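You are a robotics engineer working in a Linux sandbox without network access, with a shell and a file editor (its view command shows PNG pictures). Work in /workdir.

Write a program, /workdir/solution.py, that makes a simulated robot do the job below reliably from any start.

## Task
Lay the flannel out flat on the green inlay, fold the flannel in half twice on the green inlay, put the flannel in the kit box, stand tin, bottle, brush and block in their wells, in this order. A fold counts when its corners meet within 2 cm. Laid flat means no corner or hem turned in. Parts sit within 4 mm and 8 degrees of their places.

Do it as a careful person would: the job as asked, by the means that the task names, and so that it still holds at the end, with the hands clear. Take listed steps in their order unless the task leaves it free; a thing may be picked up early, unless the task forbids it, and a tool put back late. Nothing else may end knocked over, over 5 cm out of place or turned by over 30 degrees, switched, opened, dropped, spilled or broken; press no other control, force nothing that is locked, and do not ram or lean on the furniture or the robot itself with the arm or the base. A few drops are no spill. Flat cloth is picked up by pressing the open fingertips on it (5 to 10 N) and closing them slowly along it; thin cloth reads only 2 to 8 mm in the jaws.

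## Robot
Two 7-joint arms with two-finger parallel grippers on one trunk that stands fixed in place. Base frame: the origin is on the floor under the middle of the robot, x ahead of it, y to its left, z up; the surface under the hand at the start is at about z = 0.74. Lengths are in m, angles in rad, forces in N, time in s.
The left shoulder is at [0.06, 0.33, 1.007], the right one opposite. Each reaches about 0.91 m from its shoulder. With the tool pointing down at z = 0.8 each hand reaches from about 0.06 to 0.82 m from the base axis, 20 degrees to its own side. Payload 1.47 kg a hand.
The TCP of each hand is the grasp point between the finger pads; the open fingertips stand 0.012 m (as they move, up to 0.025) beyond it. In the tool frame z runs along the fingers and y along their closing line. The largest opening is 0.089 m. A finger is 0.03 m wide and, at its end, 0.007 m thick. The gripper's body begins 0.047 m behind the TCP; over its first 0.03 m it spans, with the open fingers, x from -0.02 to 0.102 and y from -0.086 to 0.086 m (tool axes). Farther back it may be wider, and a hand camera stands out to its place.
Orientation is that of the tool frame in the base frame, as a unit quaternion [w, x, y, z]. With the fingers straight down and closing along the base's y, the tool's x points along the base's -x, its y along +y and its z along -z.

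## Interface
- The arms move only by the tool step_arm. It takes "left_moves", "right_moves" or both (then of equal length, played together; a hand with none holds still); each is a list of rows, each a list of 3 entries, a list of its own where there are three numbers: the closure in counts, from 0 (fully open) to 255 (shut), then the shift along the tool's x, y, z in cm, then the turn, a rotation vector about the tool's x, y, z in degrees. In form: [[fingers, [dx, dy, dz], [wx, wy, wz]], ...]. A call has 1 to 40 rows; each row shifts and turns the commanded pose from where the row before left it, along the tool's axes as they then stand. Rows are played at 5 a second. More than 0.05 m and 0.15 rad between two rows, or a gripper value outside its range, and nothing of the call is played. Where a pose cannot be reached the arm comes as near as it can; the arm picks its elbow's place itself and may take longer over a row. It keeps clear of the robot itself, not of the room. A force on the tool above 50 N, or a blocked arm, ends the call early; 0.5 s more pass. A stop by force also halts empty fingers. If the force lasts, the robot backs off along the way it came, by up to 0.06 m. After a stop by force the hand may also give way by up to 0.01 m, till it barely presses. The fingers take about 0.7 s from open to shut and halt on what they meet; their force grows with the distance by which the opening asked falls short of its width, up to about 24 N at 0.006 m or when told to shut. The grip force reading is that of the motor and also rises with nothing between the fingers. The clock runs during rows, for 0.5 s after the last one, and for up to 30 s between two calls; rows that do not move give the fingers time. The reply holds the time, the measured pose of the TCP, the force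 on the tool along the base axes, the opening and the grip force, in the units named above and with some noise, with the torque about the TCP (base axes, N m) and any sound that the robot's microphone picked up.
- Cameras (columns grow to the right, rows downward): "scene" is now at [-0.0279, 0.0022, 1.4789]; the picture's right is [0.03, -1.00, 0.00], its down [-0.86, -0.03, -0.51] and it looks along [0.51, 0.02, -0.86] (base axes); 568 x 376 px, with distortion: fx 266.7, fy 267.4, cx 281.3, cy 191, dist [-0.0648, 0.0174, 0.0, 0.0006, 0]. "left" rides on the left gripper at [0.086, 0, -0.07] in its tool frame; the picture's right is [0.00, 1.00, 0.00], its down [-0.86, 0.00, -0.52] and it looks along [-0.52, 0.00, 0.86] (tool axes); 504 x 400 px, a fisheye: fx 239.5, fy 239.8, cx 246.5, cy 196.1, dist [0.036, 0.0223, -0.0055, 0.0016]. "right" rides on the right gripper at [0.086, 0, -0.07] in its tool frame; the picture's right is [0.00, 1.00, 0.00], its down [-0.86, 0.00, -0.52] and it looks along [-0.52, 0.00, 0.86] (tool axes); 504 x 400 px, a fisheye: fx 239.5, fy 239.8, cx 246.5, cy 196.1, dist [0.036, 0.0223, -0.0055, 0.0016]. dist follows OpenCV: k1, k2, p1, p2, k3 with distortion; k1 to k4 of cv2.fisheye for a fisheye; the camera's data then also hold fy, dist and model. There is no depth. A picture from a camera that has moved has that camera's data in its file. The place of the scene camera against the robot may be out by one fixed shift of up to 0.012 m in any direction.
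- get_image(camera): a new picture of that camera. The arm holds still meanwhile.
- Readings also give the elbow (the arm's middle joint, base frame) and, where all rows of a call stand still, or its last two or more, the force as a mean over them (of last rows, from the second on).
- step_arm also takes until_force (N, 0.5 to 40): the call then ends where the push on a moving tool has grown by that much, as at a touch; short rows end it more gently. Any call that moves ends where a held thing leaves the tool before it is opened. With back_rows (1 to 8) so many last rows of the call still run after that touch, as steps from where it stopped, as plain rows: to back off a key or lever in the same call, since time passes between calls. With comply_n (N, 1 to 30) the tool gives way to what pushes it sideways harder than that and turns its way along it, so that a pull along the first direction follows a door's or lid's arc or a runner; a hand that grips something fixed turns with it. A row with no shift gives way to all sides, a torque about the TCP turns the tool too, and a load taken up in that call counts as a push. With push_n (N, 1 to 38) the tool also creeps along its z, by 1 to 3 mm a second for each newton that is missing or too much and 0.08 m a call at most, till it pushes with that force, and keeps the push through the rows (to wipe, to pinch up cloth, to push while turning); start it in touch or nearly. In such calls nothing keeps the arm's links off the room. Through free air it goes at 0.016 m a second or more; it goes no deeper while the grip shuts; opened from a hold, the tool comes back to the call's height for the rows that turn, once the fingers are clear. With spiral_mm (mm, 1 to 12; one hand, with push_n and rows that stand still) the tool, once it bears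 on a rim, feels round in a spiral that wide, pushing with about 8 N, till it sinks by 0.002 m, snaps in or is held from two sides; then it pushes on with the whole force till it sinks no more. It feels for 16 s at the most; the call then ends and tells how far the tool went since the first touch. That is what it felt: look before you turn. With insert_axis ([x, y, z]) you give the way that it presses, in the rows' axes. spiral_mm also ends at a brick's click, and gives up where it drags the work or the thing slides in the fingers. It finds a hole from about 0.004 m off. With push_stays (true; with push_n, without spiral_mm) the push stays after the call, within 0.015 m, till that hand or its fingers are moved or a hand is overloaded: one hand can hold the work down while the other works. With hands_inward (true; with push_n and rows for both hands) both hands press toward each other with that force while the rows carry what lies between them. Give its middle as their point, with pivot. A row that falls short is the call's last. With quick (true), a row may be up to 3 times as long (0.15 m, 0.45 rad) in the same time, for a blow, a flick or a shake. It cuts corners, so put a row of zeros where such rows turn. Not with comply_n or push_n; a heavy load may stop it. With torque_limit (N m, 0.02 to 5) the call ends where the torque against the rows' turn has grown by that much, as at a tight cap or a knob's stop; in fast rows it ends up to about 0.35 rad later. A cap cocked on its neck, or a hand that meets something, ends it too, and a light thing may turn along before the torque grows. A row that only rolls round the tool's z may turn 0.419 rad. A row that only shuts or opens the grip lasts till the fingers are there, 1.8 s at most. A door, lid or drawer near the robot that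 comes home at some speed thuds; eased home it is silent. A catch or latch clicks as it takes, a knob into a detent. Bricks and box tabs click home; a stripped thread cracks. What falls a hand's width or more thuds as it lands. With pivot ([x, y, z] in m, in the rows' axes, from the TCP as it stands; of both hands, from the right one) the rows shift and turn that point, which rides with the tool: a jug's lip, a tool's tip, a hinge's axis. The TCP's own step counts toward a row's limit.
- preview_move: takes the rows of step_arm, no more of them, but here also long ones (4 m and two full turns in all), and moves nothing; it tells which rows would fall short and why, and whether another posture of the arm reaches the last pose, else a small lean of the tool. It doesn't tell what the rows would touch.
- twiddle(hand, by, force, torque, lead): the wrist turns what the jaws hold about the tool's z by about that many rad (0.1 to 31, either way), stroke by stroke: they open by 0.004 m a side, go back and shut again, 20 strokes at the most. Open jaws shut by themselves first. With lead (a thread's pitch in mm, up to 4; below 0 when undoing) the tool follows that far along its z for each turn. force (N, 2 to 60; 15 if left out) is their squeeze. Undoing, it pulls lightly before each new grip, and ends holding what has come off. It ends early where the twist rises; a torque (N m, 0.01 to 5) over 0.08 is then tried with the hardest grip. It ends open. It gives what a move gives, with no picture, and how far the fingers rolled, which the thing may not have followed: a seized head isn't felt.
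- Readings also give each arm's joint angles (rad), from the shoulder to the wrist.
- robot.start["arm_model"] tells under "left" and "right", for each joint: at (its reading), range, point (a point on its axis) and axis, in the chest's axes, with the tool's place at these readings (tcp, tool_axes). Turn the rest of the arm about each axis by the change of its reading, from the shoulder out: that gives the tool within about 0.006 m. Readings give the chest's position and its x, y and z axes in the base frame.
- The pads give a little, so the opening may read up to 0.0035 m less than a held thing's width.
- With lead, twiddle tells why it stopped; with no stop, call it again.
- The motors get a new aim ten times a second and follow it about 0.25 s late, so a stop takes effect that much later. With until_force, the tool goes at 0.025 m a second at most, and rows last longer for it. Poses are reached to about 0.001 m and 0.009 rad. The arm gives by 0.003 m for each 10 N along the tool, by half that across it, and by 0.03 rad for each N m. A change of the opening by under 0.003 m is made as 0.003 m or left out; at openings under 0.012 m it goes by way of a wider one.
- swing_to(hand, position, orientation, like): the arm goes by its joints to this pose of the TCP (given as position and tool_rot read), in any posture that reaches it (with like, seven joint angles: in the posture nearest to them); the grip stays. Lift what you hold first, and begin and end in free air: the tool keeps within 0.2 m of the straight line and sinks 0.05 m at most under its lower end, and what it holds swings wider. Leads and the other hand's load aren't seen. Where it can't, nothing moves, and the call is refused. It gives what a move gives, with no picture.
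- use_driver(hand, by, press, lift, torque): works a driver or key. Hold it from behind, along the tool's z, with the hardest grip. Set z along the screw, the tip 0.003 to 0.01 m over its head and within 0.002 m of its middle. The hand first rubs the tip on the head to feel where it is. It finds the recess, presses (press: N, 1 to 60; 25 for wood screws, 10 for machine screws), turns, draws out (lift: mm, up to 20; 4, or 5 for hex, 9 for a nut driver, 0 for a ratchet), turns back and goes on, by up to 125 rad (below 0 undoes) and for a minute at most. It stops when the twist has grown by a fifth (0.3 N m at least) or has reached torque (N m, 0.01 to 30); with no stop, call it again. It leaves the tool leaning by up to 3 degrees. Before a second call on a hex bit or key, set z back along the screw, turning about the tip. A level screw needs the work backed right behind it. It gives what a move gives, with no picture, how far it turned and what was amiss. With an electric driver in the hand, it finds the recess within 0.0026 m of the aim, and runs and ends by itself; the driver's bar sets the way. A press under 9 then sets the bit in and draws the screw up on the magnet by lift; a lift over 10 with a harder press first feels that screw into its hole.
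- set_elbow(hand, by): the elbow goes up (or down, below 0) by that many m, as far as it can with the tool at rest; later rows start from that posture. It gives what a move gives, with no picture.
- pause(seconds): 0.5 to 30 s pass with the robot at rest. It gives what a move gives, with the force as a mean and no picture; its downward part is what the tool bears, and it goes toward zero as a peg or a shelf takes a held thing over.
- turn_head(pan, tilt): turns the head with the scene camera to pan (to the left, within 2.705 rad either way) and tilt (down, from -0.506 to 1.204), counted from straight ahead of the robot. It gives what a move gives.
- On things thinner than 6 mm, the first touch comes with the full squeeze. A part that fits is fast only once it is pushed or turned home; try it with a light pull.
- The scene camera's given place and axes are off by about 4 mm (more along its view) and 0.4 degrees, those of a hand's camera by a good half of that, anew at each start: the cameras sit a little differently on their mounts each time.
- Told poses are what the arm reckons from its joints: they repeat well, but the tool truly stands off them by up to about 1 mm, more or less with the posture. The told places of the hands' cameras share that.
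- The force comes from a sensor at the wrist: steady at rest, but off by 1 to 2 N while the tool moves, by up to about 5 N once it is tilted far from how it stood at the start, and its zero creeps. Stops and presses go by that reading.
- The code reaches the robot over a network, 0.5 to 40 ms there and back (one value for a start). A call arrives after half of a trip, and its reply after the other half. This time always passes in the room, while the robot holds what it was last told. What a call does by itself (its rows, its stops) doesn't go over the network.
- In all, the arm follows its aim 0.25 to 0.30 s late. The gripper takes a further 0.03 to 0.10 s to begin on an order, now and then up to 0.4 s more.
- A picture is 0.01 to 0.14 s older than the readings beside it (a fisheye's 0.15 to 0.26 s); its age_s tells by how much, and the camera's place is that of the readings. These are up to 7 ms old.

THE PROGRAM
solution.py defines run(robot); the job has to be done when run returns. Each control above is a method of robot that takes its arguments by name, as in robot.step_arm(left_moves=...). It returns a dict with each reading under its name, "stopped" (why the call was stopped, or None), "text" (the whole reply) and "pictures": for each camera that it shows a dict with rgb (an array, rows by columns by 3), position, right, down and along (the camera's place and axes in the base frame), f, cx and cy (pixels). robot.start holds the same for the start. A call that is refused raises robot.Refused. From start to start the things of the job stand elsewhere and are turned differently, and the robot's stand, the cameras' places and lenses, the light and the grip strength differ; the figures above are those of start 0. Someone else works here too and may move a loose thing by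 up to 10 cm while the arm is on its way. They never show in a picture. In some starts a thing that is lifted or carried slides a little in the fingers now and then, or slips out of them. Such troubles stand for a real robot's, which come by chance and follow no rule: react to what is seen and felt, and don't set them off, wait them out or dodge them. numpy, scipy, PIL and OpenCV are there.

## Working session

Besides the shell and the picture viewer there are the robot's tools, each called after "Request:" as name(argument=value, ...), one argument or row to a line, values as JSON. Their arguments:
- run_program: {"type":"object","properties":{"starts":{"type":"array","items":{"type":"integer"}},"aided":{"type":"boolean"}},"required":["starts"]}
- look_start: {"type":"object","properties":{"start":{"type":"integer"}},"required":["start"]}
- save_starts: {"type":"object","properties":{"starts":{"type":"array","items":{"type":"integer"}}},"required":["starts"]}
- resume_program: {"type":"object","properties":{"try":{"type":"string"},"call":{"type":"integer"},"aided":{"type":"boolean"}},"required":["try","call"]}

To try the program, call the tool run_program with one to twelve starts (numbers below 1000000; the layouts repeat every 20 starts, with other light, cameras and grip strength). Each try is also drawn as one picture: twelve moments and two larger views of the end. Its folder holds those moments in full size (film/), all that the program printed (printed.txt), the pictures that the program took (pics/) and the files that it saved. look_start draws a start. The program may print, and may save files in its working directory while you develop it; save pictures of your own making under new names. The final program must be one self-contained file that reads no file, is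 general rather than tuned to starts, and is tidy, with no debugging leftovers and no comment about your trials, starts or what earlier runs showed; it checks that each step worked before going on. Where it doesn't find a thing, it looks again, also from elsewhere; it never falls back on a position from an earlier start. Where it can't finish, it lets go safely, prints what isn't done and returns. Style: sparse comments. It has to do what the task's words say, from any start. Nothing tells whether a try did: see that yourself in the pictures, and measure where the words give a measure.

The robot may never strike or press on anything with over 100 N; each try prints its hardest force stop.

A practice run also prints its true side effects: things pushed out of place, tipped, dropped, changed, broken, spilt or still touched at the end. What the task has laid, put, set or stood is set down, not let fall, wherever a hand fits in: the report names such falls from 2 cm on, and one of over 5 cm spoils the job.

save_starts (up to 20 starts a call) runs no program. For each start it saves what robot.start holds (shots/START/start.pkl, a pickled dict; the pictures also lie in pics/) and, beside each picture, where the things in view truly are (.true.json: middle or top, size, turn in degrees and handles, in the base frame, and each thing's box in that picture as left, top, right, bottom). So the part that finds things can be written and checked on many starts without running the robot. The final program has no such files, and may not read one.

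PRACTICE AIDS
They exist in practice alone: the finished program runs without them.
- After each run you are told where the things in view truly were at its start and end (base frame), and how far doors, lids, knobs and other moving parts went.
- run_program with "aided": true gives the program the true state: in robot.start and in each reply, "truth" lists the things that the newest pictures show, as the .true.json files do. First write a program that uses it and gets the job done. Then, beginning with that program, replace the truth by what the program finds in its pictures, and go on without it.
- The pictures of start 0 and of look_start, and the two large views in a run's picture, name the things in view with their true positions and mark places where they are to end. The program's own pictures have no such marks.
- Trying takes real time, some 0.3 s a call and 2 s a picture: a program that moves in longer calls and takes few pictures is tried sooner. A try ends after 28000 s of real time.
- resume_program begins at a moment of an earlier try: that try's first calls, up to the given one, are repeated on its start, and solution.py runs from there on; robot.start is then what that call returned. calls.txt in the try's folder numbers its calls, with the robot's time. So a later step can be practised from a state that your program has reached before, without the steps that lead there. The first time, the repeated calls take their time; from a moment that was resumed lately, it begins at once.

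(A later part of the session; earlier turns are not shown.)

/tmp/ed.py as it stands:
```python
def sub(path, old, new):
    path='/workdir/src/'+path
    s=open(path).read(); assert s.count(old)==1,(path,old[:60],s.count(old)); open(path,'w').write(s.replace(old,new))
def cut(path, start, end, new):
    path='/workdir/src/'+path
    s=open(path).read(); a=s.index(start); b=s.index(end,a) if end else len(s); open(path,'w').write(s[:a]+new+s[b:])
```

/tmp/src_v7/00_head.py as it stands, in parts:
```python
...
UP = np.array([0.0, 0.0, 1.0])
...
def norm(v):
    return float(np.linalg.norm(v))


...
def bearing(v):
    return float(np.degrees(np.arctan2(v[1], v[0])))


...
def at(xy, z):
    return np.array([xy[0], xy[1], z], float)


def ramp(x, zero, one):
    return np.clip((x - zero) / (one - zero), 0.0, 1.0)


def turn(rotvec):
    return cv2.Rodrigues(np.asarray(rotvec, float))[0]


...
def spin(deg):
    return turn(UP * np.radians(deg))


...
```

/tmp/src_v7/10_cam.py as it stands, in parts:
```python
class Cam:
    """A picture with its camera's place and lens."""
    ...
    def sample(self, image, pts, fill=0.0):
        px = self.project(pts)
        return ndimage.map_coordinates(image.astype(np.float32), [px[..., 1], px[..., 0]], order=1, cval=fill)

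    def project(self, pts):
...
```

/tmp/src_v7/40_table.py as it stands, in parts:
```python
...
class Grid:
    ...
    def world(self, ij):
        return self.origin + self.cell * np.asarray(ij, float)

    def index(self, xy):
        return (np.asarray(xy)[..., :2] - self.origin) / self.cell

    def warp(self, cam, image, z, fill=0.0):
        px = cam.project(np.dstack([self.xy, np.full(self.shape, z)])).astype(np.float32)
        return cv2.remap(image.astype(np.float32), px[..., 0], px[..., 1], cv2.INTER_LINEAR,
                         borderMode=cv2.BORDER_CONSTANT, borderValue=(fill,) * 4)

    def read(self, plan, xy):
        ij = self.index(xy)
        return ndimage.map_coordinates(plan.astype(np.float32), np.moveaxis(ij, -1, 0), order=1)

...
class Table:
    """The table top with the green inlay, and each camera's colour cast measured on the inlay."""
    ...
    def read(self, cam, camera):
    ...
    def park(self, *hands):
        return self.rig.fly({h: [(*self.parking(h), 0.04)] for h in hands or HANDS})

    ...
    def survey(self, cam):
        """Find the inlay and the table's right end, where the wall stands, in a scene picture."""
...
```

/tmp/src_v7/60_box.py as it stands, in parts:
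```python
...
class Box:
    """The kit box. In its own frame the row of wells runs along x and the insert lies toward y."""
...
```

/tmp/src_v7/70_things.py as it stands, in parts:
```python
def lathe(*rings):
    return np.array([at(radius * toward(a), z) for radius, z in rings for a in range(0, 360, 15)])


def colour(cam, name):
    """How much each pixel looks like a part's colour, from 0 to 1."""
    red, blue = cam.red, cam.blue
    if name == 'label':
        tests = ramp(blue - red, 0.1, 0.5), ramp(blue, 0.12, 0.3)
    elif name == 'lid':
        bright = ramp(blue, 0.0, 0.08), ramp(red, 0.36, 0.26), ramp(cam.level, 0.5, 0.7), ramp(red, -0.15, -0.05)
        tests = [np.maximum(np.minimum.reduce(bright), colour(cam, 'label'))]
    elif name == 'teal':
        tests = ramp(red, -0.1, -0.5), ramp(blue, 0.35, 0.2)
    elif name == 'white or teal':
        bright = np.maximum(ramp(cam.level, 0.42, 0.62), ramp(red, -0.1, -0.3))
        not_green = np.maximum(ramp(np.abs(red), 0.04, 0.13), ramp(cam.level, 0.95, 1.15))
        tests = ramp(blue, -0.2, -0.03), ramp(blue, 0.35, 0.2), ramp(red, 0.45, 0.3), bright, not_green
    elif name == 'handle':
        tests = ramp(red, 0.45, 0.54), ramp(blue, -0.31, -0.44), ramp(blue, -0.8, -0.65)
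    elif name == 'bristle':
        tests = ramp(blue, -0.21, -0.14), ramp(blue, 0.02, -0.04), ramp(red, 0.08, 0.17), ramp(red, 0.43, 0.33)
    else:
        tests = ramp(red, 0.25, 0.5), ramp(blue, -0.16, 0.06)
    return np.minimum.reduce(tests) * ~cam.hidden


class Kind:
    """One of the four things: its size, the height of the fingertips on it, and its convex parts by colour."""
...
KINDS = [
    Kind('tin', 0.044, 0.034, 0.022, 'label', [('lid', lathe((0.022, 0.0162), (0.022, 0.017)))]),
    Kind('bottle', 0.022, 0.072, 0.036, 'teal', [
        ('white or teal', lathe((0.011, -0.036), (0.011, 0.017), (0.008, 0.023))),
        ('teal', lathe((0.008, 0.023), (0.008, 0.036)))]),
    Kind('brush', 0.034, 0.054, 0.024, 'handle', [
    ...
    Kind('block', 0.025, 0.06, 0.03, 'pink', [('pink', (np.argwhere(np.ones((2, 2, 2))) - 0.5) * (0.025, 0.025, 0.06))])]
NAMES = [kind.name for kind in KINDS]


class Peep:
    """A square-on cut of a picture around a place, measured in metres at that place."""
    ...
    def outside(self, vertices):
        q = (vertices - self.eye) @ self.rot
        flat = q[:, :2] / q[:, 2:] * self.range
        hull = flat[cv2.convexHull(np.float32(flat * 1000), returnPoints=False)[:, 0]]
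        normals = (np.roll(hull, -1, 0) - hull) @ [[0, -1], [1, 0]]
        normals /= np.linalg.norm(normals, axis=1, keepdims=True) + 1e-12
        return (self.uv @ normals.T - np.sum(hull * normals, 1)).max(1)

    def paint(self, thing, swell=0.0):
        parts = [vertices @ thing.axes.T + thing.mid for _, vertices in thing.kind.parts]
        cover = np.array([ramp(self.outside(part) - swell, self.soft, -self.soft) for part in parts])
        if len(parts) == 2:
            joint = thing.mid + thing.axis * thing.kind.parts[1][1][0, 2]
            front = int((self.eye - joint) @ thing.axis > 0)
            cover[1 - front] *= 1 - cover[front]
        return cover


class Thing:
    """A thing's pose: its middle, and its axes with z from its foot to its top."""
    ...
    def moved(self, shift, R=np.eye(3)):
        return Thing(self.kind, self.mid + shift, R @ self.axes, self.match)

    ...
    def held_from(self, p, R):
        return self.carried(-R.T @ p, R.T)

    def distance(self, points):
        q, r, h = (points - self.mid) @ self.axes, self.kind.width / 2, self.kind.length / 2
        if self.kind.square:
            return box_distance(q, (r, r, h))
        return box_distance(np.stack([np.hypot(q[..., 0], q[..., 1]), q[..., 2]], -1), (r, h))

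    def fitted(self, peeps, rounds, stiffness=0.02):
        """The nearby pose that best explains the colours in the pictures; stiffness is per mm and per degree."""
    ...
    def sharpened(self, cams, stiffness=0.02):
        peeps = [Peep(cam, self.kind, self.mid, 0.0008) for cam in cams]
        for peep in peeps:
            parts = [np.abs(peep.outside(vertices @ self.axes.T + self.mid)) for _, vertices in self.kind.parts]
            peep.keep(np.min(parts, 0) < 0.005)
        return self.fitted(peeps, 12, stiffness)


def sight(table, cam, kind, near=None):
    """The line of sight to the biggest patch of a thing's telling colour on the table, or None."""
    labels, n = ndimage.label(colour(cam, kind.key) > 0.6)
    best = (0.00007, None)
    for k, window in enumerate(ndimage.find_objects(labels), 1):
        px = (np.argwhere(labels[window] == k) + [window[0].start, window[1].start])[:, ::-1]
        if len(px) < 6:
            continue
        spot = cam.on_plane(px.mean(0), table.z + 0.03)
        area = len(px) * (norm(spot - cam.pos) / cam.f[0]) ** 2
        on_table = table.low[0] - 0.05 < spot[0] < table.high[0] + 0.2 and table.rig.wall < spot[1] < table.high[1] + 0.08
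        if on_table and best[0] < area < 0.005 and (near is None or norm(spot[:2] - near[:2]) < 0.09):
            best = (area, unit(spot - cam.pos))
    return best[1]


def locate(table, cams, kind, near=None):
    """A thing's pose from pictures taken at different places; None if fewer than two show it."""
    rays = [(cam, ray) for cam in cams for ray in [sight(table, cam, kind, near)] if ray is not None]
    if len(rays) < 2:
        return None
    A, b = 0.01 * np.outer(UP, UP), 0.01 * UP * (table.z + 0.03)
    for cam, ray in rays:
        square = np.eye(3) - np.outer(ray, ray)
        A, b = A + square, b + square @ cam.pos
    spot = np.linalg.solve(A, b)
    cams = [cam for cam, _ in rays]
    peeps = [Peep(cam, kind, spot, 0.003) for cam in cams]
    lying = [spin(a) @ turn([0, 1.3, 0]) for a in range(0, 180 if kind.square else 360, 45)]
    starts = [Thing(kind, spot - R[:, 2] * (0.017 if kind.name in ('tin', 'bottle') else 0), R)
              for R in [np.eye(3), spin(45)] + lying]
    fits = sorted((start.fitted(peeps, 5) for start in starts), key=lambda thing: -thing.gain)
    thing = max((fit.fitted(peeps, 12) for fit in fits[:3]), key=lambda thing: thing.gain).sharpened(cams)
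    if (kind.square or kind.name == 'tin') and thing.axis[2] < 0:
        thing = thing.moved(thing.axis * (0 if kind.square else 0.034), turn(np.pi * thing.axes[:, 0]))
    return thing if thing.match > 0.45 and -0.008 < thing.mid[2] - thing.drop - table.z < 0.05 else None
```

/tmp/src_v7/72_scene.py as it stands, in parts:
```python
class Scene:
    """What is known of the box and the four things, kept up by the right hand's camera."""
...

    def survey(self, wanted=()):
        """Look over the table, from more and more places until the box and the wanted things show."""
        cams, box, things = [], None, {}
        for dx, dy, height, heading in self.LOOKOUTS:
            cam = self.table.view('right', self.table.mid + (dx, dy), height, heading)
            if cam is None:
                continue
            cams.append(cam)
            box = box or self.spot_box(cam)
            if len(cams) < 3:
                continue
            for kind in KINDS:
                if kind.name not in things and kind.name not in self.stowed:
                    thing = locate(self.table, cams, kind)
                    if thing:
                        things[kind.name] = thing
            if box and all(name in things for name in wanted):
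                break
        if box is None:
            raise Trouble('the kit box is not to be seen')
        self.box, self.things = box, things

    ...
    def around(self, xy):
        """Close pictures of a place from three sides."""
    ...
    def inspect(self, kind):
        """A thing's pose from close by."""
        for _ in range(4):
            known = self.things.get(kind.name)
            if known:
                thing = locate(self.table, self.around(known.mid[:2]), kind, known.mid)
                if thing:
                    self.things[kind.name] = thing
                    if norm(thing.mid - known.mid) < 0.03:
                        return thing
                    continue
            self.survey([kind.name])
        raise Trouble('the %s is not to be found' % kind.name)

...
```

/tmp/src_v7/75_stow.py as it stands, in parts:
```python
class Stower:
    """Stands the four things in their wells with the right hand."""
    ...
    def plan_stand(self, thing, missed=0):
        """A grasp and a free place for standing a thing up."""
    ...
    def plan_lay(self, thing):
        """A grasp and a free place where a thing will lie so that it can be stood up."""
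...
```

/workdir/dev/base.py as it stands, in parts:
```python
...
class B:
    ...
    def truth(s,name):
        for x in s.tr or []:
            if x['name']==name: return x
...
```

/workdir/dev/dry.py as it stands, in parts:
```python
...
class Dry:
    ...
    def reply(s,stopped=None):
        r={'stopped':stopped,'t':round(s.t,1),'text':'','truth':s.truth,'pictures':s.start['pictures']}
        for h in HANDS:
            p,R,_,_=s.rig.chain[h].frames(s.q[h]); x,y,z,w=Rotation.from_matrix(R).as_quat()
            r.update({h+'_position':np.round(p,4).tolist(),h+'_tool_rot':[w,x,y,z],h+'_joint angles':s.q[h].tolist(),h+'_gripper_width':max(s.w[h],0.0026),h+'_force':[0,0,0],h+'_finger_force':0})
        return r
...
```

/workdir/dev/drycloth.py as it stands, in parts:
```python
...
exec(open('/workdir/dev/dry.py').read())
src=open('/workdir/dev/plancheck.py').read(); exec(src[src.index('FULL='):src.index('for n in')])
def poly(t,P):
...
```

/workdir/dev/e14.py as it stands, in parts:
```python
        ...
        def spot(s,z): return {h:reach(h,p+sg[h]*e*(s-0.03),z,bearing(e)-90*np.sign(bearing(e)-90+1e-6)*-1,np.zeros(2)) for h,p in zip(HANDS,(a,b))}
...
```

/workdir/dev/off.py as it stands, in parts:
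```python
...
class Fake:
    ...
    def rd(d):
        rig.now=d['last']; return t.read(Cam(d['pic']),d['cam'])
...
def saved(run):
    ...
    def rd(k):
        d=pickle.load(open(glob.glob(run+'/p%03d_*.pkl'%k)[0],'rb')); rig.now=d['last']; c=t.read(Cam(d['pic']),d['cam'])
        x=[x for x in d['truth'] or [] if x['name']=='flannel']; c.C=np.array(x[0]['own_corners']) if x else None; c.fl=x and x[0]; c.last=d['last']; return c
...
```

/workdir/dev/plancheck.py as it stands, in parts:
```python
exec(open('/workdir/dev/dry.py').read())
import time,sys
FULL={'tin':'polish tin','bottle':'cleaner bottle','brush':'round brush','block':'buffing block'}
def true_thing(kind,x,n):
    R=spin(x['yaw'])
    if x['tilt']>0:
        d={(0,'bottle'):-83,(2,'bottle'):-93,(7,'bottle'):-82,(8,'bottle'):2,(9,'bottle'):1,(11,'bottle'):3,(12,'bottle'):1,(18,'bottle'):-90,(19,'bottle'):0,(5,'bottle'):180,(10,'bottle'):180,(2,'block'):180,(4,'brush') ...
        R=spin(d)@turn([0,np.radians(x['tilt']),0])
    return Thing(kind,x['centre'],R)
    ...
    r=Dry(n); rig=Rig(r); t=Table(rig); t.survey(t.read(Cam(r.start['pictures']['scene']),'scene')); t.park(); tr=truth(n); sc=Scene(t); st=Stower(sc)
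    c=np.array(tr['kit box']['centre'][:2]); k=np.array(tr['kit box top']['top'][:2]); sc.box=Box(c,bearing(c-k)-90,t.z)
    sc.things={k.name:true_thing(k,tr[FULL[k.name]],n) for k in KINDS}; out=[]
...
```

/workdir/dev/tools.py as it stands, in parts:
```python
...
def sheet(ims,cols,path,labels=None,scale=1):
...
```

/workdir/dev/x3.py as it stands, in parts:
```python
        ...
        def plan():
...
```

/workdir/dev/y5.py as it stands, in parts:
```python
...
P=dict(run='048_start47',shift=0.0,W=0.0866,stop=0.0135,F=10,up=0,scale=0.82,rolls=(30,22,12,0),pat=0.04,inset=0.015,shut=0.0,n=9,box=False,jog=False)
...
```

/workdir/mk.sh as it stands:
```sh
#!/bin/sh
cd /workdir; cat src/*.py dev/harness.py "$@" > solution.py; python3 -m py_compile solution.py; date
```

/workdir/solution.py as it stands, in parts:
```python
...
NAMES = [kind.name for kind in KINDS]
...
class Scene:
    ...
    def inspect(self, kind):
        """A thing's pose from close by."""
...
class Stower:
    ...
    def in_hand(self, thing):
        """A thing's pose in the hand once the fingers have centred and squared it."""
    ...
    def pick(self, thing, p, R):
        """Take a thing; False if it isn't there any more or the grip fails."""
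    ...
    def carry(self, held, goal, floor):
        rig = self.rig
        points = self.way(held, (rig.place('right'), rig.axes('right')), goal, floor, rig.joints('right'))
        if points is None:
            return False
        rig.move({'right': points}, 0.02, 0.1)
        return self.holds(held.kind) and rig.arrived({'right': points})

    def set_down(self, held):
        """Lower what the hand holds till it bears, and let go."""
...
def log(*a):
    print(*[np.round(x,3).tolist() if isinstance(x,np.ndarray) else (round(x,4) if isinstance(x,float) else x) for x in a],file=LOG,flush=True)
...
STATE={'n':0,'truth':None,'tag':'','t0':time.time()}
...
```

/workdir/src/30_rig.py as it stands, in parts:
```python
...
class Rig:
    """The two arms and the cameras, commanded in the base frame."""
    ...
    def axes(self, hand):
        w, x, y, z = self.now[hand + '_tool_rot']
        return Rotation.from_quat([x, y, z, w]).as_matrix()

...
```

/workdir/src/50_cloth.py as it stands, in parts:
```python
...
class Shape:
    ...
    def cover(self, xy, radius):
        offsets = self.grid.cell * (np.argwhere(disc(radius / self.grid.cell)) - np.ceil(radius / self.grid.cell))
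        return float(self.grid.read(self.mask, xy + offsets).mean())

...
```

View /tmp/a.png

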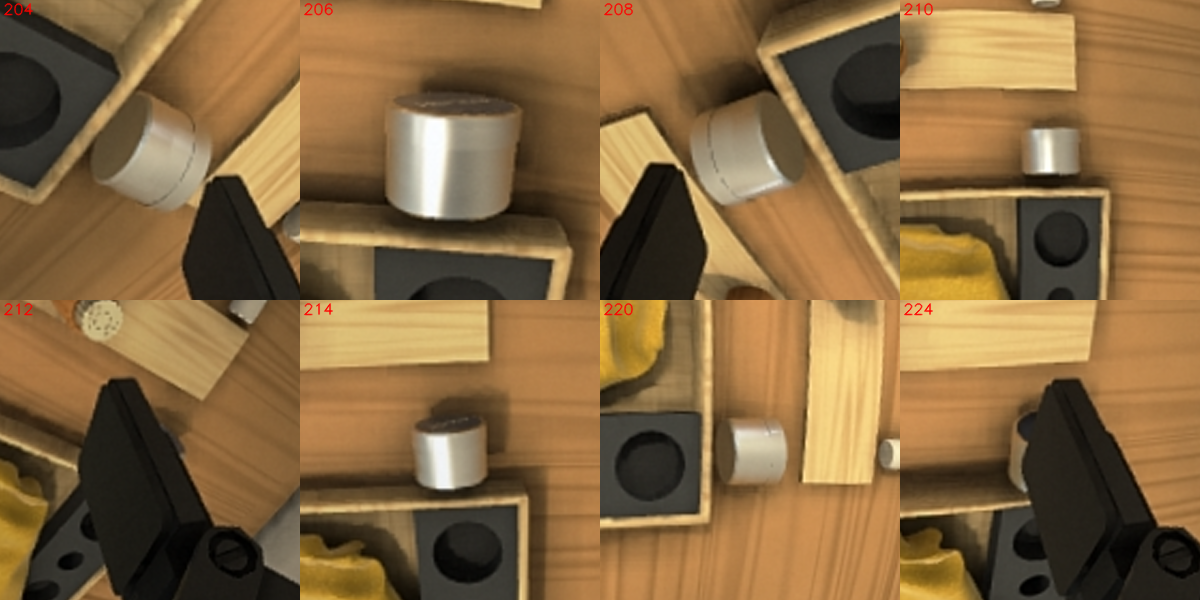

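```bash
cd /workdir; cat > /tmp/t.py <<'E'
exec(open('/workdir/dev/off.py').read())
print([(truth(n)['polish tin']['tilt']) for n in range(20)])
run='runs/053_start68'; t,rd=saved(run); ims=[];lb=[]
X=np.array([0.563,-0.262,0.762])
def metal(cam):
    return np.minimum.reduce([ramp(cam.blue,-0.16,-0.06),ramp(cam.red,0.42,0.34),ramp(cam.red,0.06,0.13),ramp(cam.level,0.45,0.6)])*~cam.hidden
for n in (204,206,208,210,214,220):
    c=rd(n); q=c.project(X); h=70; M=np.float32([[150/h,0,150-q[0]*150/h],[0,150/h,150-q[1]*150/h]])
    for im in (c.rgb[...,::-1].copy(),np.uint8(np.dstack([metal(c)*255,colour(c,'label')*255,colour(c,'lid')*255]))):
        ims.append(cv2.warpAffine(im,M,(300,300),flags=cv2.INTER_CUBIC)); lb.append(str(n))
    for nm,P in(('lid',X+(0.017,0,0.005)),('foot',X-(0.017,0,-0.005)),('top',X+(0,0,0.022)),('flank',X+(0,0.017,0.014)),('flank',X+(0,-0.017,0.014))):
        print(n,nm,[round(float(c.sample(a,P[None])[0]),2) for a in(c.red,c.blue,c.level)],end=' ')
    print(np.round(c.pos-X,2))
sheet(ims,4,'/tmp/a.png',lb,1)
E
python /tmp/t.py
```

```text
[0, 0, 0, 0, 10, 0, 0, 0, 0, 15, 12, 0, 0, 0, 12, 0, 0, 0, 0, 0]
204 lid [0.19, 0.07, 1.06] 204 foot [0.33, -0.17, 0.56] 204 top [0.2, 0.06, 0.96] 204 flank [0.21, 0.09, 1.11] 204 flank [0.33, -0.08, 0.78] [-0.13  0.08  0.17]
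206 lid [0.33, 0.0, 0.51] 206 foot [0.18, 0.12, 1.14] 206 top [0.19, 0.1, 1.12] 206 flank [0.27, 0.01, 0.9] 206 flank [0.32, -0.05, 0.86] [0.04 0.   0.17]
208 lid [0.2, 0.06, 0.95] 208 foot [0.32, -0.15, 0.6] 208 top [0.2, 0.07, 1.18] 208 flank [0.43, -0.2, 1.08] 208 flank [0.22, 0.04, 0.95] [-0.1  -0.12  0.17]
210 lid [0.29, -0.04, 0.74] 210 foot [0.17, 0.15, 1.0] 210 top [0.19, 0.07, 1.01] 210 flank [0.21, 0.11, 0.93] 210 flank [0.33, -0.06, 0.76] [-0.02  0.1   0.4 ]
214 lid [0.31, 0.02, 0.38] 214 foot [0.15, 0.17, 1.37] 214 top [0.16, 0.14, 1.31] 214 flank [0.21, 0.08, 0.9] 214 flank [0.33, -0.07, 0.84] [ 0.09 -0.    0.3 ]
220 lid [0.19, 0.07, 1.05] 220 foot [0.35, -0.19, 0.49] 220 top [0.19, 0.07, 1.02] 220 flank [0.3, 0.04, 0.93] 220 flank [0.33, -0.07, 0.84] [-0.14  0.05  0.32]
```

View /tmp/a.png

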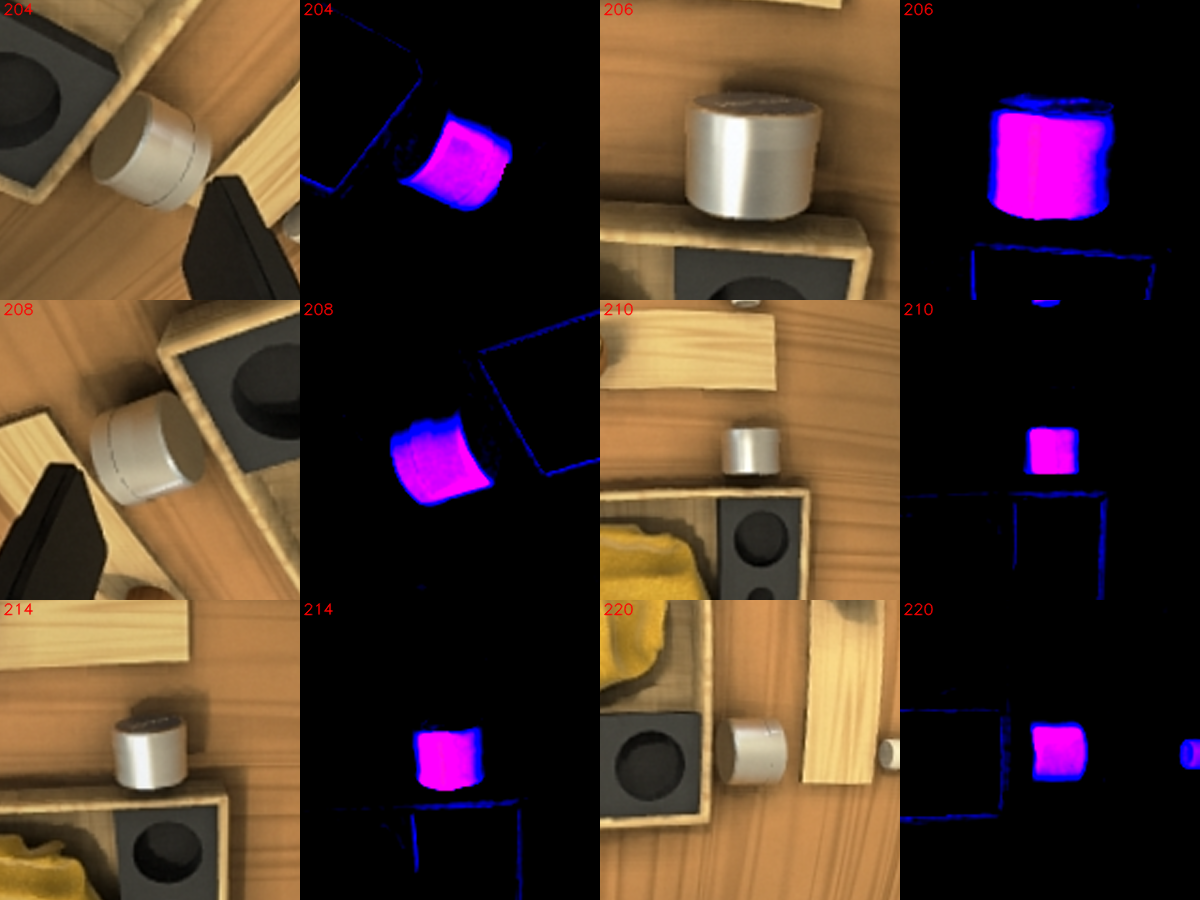

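```bash
cd /workdir; cat > /tmp/tp.py <<'E'
import sys,time
exec(open('/workdir/dev/dry.py').read())
src=open('/workdir/dev/plancheck.py').read(); exec(src[src.index('FULL='):src.index('for n in')])
for n in (8,3,5):
    r=Dry(n); rig=Rig(r); t=Table(rig); t.survey(t.read(Cam(r.start['pictures']['scene']),'scene')); t.park(); tr=truth(n); sc=Scene(t)
    c=np.array(tr['kit box']['centre'][:2]); k=np.array(tr['kit box top']['top'][:2]); sc.box=Box(c,bearing(c-k)-90,t.z)
    sc.things={k.name:true_thing(k,tr[FULL[k.name]],n) for k in KINDS}; st=Stower(sc); K=KINDS[0]
    xy=np.array([0.563,-0.262]) if n==8 else t.mid+(0.02,-0.14)
    for yaw in (0,90,180,270,None):
        th=Thing(K,at(xy,0.762),spin(yaw)@turn([0,np.pi/2,0])) if yaw is not None else Thing(K,at(xy,0.757),turn([0,np.pi,0])); sc.things['tin']=th; t0=time.time()
        a=st.plan_stand(th); b=None if a else st.plan_lay(th)
        print(n,yaw,'stand' if a else 'lay' if b else None,a and (np.round(th.held_from(*a[0]).axis,2),np.round(a[1].mid,2)),round(time.time()-t0,1),flush=True)
E
timeout 500 python /tmp/tp.py
```

```text
8 0 stand (array([ 0.87, -0.  , -0.5 ]), array([0.63, 0.06, 0.76])) 0.3
8 90 None None 0.2
8 180 lay None 1.1
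8 270 None None 0.1
8 None None None 0.0
3 0 stand (array([ 0.87, -0.  , -0.5 ]), array([0.49, 0.01, 0.76])) 0.1
3 90 stand (array([ 0.87, -0.  , -0.5 ]), array([0.49, 0.01, 0.76])) 0.1
3 180 stand (array([ 0.87,  0.  , -0.5 ]), array([0.49, 0.01, 0.76])) 0.1
3 270 stand (array([ 0.87,  0.  , -0.5 ]), array([0.49, 0.01, 0.76])) 0.1
3 None None None 0.0
5 0 stand (array([ 0.94, -0.  , -0.34]), array([ 0.6 , -0.09,  0.76])) 0.1
5 90 stand (array([ 0.87, -0.  , -0.5 ]), array([ 0.6 , -0.09,  0.76])) 0.1
5 180 stand (array([ 0.87,  0.  , -0.5 ]), array([ 0.6 , -0.09,  0.76])) 0.1
5 270 stand (array([-0.62, -0.  , -0.79]), array([ 0.6 , -0.09,  0.76])) 0.1
5 None None None 0.0
```

```bash
cd /workdir; cat > /tmp/e3.py <<'E'
exec(open('/tmp/ed.py').read())
F='70_things.py'
sub(F,'''    elif name == 'teal':''','''    elif name == 'metal':
        tests = ramp(blue, -0.16, -0.06), ramp(red, 0.42, 0.34), ramp(red, 0.06, 0.13), ramp(cam.level, 0.45, 0.6)
    elif name == 'teal':''')
sub(F,'''NAMES = [kind.name for kind in KINDS]
''','''NAMES = [kind.name for kind in KINDS]
TOPPLED_TIN = Kind('tin', 0.044, 0.034, 0.022, 'lid', [('metal', lathe((0.022, -0.017), (0.022, 0.017)))])
''')
sub(F,'''            cover[1 - front] *= 1 - cover[front]
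''','''            cover[1 - front] *= 1 - cover[front]
        if thing.kind is TOPPLED_TIN and thing.end_toward(self.eye):
            dull_end = np.split(parts[0], 2)[thing.end_toward(self.eye) > 0]
            cover *= ramp(self.outside(dull_end), -self.soft, self.soft)
''')
sub(F,'''    def distance(self, points):
        q, r, h''','''    def end_toward(self, eye, margin=0.001):
        """1 if its top faces an eye, -1 if its foot does, else 0."""
        offset = (eye - self.mid) @ self.axis
        return int(np.sign(offset)) * int(abs(offset) > self.kind.length / 2 + margin)

    def distance(self, points):
        q, r, h''')
sub(F,'def sight(table, cam, kind, near=None):','def sight(table, cam, kind, near, others):')
sub(F,'''        if on_table and best[0] < area < 0.005 and (near is None or norm(spot[:2] - near[:2]) < 0.09):
''','''        free = all(thing.distance(spot) > 0.018 for thing in others)
        if on_table and free and best[0] < area < 0.005 and (near is None or norm(spot[:2] - near[:2]) < 0.09):
''')
sub(F,'def locate(table, cams, kind, near=None):','''def lid_end(tin, cams):
    """Which end of a lying tin bears the label: 1 or -1 along its axis."""
    face = lathe((0.007, 0.0), (0.014, 0.0)) @ tin.axes.T + 0.004 * UP
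    blueness = {}
    for cam in cams:
        end = tin.end_toward(cam.pos, 0.015)
        blueness.setdefault(end, []).append(np.median(cam.sample(cam.blue, tin.mid + end * 0.017 * tin.axis + face)))
    return 1 if np.mean(blueness.get(1, -0.07)) > np.mean(blueness.get(-1, -0.07)) else -1


def locate(table, cams, kind, near=None, others=()):''')
sub(F,'[sight(table, cam, kind, near)]','[sight(table, cam, kind, near, others)]')
cut(F,'    starts = [Thing(kind, spot','    return thing if thing.match','''    starts = [Thing(kind, spot - R[:, 2] * (0.017 if kind.name in ('tin', 'bottle') else 0), R)
              for R in [np.eye(3), spin(45)] + lying]
    if kind is TOPPLED_TIN:
        starts = [Thing(kind, spot - 0.015 * UP, spin(a) @ turn([0, np.pi / 2, 0])) for a in range(0, 180, 30)]
    fits = sorted((start.fitted(peeps, 5) for start in starts), key=lambda thing: -thing.gain)
    thing = max((fit.fitted(peeps, 12) for fit in fits[:3]), key=lambda thing: thing.gain).sharpened(cams)
    if kind is TOPPLED_TIN:
        thing = thing.moved(0, turn(np.pi * thing.axes[:, 0] * (lid_end(thing, cams) < 0)))
    elif (kind.square or kind.name == 'tin') and thing.axis[2] < 0:
        thing = thing.moved(thing.axis * (0 if kind.square else 0.034), turn(np.pi * thing.axes[:, 0]))
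''')
F='72_scene.py'
sub(F,'thing = locate(self.table, cams, kind)\n','thing = self.locate(cams, kind)\n')
sub(F,'thing = locate(self.table, self.around(known.mid[:2]), kind, known.mid)','thing = self.locate(self.around(known.mid[:2]), kind, known.mid)')
sub(F,'''    def survey(self, wanted=()):''','''    def locate(self, cams, kind, near=None):
        thing = locate(self.table, cams, kind, near)
        if kind.name == 'tin' and (thing is None or thing.tilt > 35) and 'bottle' in self.things:
            others = [other for name, other in self.things.items() if name != 'tin']
            toppled = locate(self.table, cams, TOPPLED_TIN, near, others)
            if toppled and toppled.match > 0.7 and abs(toppled.tilt - 90) < 35:
                return toppled
        return thing

    def survey(self, wanted=()):''')
E
python /tmp/e3.py; cat > /tmp/t.py <<'E'
exec(open('/workdir/dev/off.py').read())
run='runs/053_start68'; t,rd=saved(run); s=pickle.load(open(run+'/state.pkl','rb')); sc=Scene(t); K={k.name:k for k in KINDS}; sc.things={n:Thing(K[n],m,a) for n,m,a in s['things']}
for ns,near in (((204,206,208),np.array([.5,-.27,.76])),((210,212,214),None),((210,212,214,216,218,220,222,224),None),((198,200,202),np.array([.5,-.27,.76]))):
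    cams=[rd(n) for n in ns]; a=locate(t,cams,KINDS[0],near); th=sc.locate(cams,KINDS[0],near); b=locate(t,cams,TOPPLED_TIN,near,[v for k,v in sc.things.items() if k!='tin'])
    print(a and (a.mid,a.tilt),th and (np.round(th.mid,4),np.round(th.axis,2),th.match),b and (b.match,b.tilt))
E
python /tmp/t.py
```

```text
None None (np.float64(0.49629482018965854), 82.46572043147978)
None None None
None None None
None None (np.float64(0.513373356114277), 82.24449761002127)
```

```bash
cd /workdir; cat > /tmp/t2.py <<'E'
exec(open('/workdir/dev/off.py').read())
run='runs/053_start68'; t,rd=saved(run); s=pickle.load(open(run+'/state.pkl','rb')); sc=Scene(t); K={k.name:k for k in KINDS}; sc.things={n:Thing(K[n],m,a) for n,m,a in s['things']}
oth=[v for k,v in sc.things.items() if k!='tin']
for n in (198,200,202,204,206,208,210,212,214,216,218,220,222,224):
    c=rd(n); r=sight(t,c,TOPPLED_TIN,None,oth); T=Thing(TOPPLED_TIN,[0.563,-0.262,0.762],spin(5)@turn([0,np.pi/2,0])); p=Peep(c,TOPPLED_TIN,T.mid,0.002); cv=p.paint(T)
    print(n,r is not None and np.round(c.pos+r*(0.77-c.pos[2])/r[2],3),'match at truth',np.round(np.sum(cv*p.maps)/np.sum(cv*cv),2))
for ns in((204,206,208),(198,200,202)):
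    b=locate(t,[rd(n) for n in ns],TOPPLED_TIN,np.array([.5,-.27,.76]),oth); print(b.mid,b.axis,b.match)
E
python /tmp/t2.py
```

```text
198 [ 0.568 -0.258  0.77 ] match at truth 0.87
200 [ 0.56  -0.261  0.77 ] match at truth 0.96
202 [ 0.275 -0.26   0.77 ] match at truth 0.9
204 [ 0.275 -0.26   0.77 ] match at truth 0.89
206 [ 0.559 -0.261  0.77 ] match at truth 0.96
208 [ 0.568 -0.259  0.77 ] match at truth 0.88
210 [0.331 0.322 0.77 ] match at truth 0.95
212 [0.49  0.372 0.77 ] match at truth nan
214 [0.342 0.283 0.77 ] match at truth 0.95
216 [ 0.702 -0.466  0.77 ] match at truth 0.84
218 [ 0.561 -0.264  0.77 ] match at truth 0.79
220 [ 0.565 -0.26   0.77 ] match at truth 0.93
222 [0.955 0.462 0.77 ] match at truth nan
224 False match at truth 0.37
[ 0.56363807 -0.26220205  0.76629774] [0.98959539 0.05923417 0.13111934] 0.49629482018965854
[ 0.56366741 -0.26210679  0.76636421] [0.98898743 0.06077349 0.13494609] 0.513373356114277/tmp/t2.py:6: RuntimeWarning: invalid value encountered in scalar divide
  print(n,r is not None and np.round(c.pos+r*(0.77-c.pos[2])/r[2],3),'match at truth',np.round(np.sum(cv*p.maps)/np.sum(cv*cv),2))
```

```bash
cd /workdir; cat > /tmp/e4.py <<'E'
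exec(open('/tmp/ed.py').read())
F='70_things.py'
sub(F,'def sight(table, cam, kind, near, others):','def sight(table, cam, kind, near, radius):')
sub(F,'''        free = all(thing.distance(spot) > 0.018 for thing in others)
        if on_table and free and best[0] < area < 0.005 and (near is None or norm(spot[:2] - near[:2]) < 0.09):
''','''        if on_table and best[0] < area < 0.005 and (near is None or norm(spot[:2] - near[:2]) < radius):
''')
sub(F,'def lid_end(tin, cams):','''def grey_spot(table, cams, others):
    """The place, clear of some other things, at which the pictures best agree on a small bright grey patch."""
    grid, z = table.grid, table.z + 0.04
    grey = sum(grid.warp(cam, colour(cam, 'lid'), z) for cam in cams)
    score = cv2.GaussianBlur(grey, (0, 0), 4) - 2 * cv2.GaussianBlur(grey, (0, 0), 14)
    for thing in others:
        score[thing.distance(np.dstack([grid.xy, np.full(grid.shape, z - 0.015)])) < 0.018] = 0
    return grid.world(np.unravel_index(np.argmax(score), grid.shape))


def lid_end(tin, cams):''')
sub(F,'def locate(table, cams, kind, near=None, others=()):','def locate(table, cams, kind, near=None, radius=0.09):')
sub(F,'[sight(table, cam, kind, near, others)]','[sight(table, cam, kind, near, radius)]')
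F='72_scene.py'
sub(F,'''toppled = locate(self.table, cams, TOPPLED_TIN, near, others)''','''toppled = locate(self.table, cams, TOPPLED_TIN, grey_spot(self.table, cams, others), 0.035)''')
sub(F,"toppled.match > 0.7","toppled.match > 0.65")
E
python /tmp/e4.py; cat > /tmp/t.py <<'E'
exec(open('/workdir/dev/off.py').read())
run='runs/053_start68'; t,rd=saved(run); s=pickle.load(open(run+'/state.pkl','rb')); sc=Scene(t); K={k.name:k for k in KINDS}; sc.things={n:Thing(K[n],m,a) for n,m,a in s['things']}
oth=[v for k,v in sc.things.items() if k!='tin']
for ns,near in (((204,206,208),np.array([.5,-.27,.76])),((210,212,214),None),((210,212,214,216,218,220,222,224),None),((198,200,202),np.array([.5,-.27,.76]))):
    cams=[rd(n) for n in ns]; th=sc.locate(cams,KINDS[0],near); g=grey_spot(t,cams,oth); b=locate(t,cams,TOPPLED_TIN,g,0.035)
    print(g,th and (np.round(th.mid,4),np.round(th.axis,2),th.match),b and (b.match,b.tilt))
E
python /tmp/t.py
```

```text
[ 0.562 -0.26 ] None (np.float64(0.49629482018965854), 82.46572043147978)
[ 0.562 -0.258] (array([ 0.5618, -0.2614,  0.7673]), array([-1.  , -0.04,  0.08]), np.float64(0.6618313014556743)) (np.float64(0.6618313014556743), 85.37857917082432)
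[ 0.562 -0.256] None (np.float64(0.4830799066944478), 94.37594304038083)
[ 0.562 -0.26 ] None (np.float64(0.513373356114277), 82.24449761002127)
```

```bash
cd /workdir; cat > /tmp/e5.py <<'E'
exec(open('/tmp/ed.py').read())
F='70_things.py'
sub(F,'''key=lambda thing: thing.gain).sharpened(cams)
    if kind is TOPPLED_TIN:
        thing = thing.moved(0, turn(np.pi * thing.axes[:, 0] * (lid_end(thing, cams) < 0)))
    elif (kind.square or kind.name == 'tin') and thing.axis[2] < 0:
''','''key=lambda thing: thing.gain)
    if kind is TOPPLED_TIN:
        return thing.moved(0, turn(np.pi * thing.axes[:, 0] * (lid_end(thing, cams) < 0)))
    thing = thing.sharpened(cams)
    if (kind.square or kind.name == 'tin') and thing.axis[2] < 0:
''')
E
python /tmp/e5.py; cat >> /tmp/t.py <<'E'
    tin=Thing(TOPPLED_TIN,b.mid,b.axes); face = lathe((0.007, 0.0), (0.014, 0.0)) @ tin.axes.T + 0.004 * UP
    for cam in cams:
        end = tin.end_toward(cam.pos, 0.015); v=cam.sample(cam.blue, tin.mid + end * 0.017 * tin.axis + face); print('   ',end*np.sign(tin.axis[0]),np.round(np.percentile(v,[10,50,90]),2))
E
python /tmp/t.py
```

```text
[ 0.562 -0.26 ] (array([ 0.5635, -0.2621,  0.763 ]), array([0.99, 0.07, 0.09]), np.float64(0.884746154136215)) (np.float64(0.884746154136215), 84.61081130082557)
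    -1.0 [-0.18 -0.16 -0.13]
    1.0 [-0.1  -0.02  0.01]
    -1.0 [-0.18 -0.16 -0.07]
[ 0.562 -0.258] (array([ 0.5606, -0.262 ,  0.762 ]), array([ 0.99,  0.03, -0.11]), np.float64(0.9457117943227633)) (np.float64(0.9457117943227633), 96.0433702748021)
    -1.0 [-0.25 -0.06  0.07]
    1.0 [-0.01  0.01  0.04]
    1.0 [-0.07 -0.02  0.02]
[ 0.562 -0.256] (array([ 0.5612, -0.2627,  0.7668]), array([ 1.  ,  0.03, -0.01]), np.float64(0.8566966409017592)) (np.float64(0.8566966409017592), 90.56987664372389)
    0.0 [0.07 0.09 0.17]
    1.0 [-0.02  0.01  0.04]
    1.0 [-0.06 -0.01  0.06]
    -1.0 [-0.21 -0.18  0.03]
    0.0 [0.04 0.13 0.18]
    -1.0 [-0.21 -0.19  0.05]
    1.0 [0. 0. 0.]
    1.0 [-0.02  0.    0.02]
[ 0.562 -0.26 ] (array([ 0.5637, -0.262 ,  0.7629]), array([0.99, 0.08, 0.1 ]), np.float64(0.8790619288348117)) (np.float64(0.8790619288348117), 84.00910918991487)
    -1.0 [-0.18 -0.16 -0.09]
    1.0 [-0.1  -0.04  0.01]
    -1.0 [-0.17 -0.15 -0.13]
```

```bash
cd /workdir; cat >> dev/x14.py <<'E'
_sa=Stower.stow_all
def stow_all(self):
    if V%2==0 and time.time()-STATE['t0']<LIMIT-600:
        self.table.park('left'); self.scene.survey(NAMES); th=self.scene.inspect(KINDS[0]); plan=self.plan_lay(th); log('NOTE topple',bool(plan))
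        if plan and self.pick(th,*plan[0]):
            held=self.in_hand(th); self.carry(held,plan[1],0.0); self.set_down(held)
    return _sa(self)
Stower.stow_all=stow_all
E
cp -r src /tmp/src_v8; rm -rf state/v*; ./mk.sh dev/h2.py dev/h3.py dev/x14.py; python -m pyflakes solution.py 2>/dev/null | head; python -c "exec(open('solution.py').read())"; rm -rf state/v* log.txt; python dev/drycloth.py 3 14 | cut -c1-900
```

```text
3 [0.47 0.15] 0.0 [E28,0] heap(27,42s) [flat0] kite1(32,24s) [E28,0] heap(27,34s) [flat0] kite1(32,24s) [flat0] near(32,23s) [E28,0] far(27,24s) [flat0] L(32,21s) [flat0] R(32,25s) [E28,0] Rhem(27,21s) [E28,0] Lhem(32,27s) tri FALSE(0,10s) sq(0,18s) sq(0,14s) p0 0(0,8s) p1 0(0,12s) p2 0(0,8s) p3 0(0,12s) m0(0,12s) m1(0,12s) w0 TRUE(0,8s) w1 TRUE(0,8s) w2 TRUE(0,8s) w3 TRUE(0,8s) [E28,0] turn1(27,51s) [flat0] turn-1(29,50s) [flat15] f1(14,20s) [flat22] f2(26,25s) jog(0,9s) box(24,24s) in(0,0s) fetch(0,10s) short 0 gap 0.004 sw 35 40s
14 [0.53 0.19] 0.04 [E10,0] heap(9,41s) [flat0] kite1(41,19s) [E10,0] heap(9,34s) [flat0] kite1(41,23s) [flat0] near(41,23s) [E10,0] far(9,23s) [flat0] L(41,20s) [flat0] R(41,21s) [E10,0] Rhem(9,20s) Lhem FALSE(0,0s) [flat0] tri(44,24s) sq(0,17s) sq(0,18s) p0 0(0,8s) p1 0(0,10s) p2 0(0,8s) p3 0(0,12s) m0(0,10s) m1(0,12s) w0 TRUE(0,10s) w1 TRUE(0,8s) w2 TRUE(0,9s) w3 TRUE(0,9s) [E10,0] turn1(9,51s) [flat0] turn-1(29,50s) [flat15] f1(14,20s) [flat30] f2(38,29s) jog(0,9s) box(14,19s) in(0,0s) fetch(0,10s) short 0 gap 0.004 sw 30 38s
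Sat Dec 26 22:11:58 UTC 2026
```

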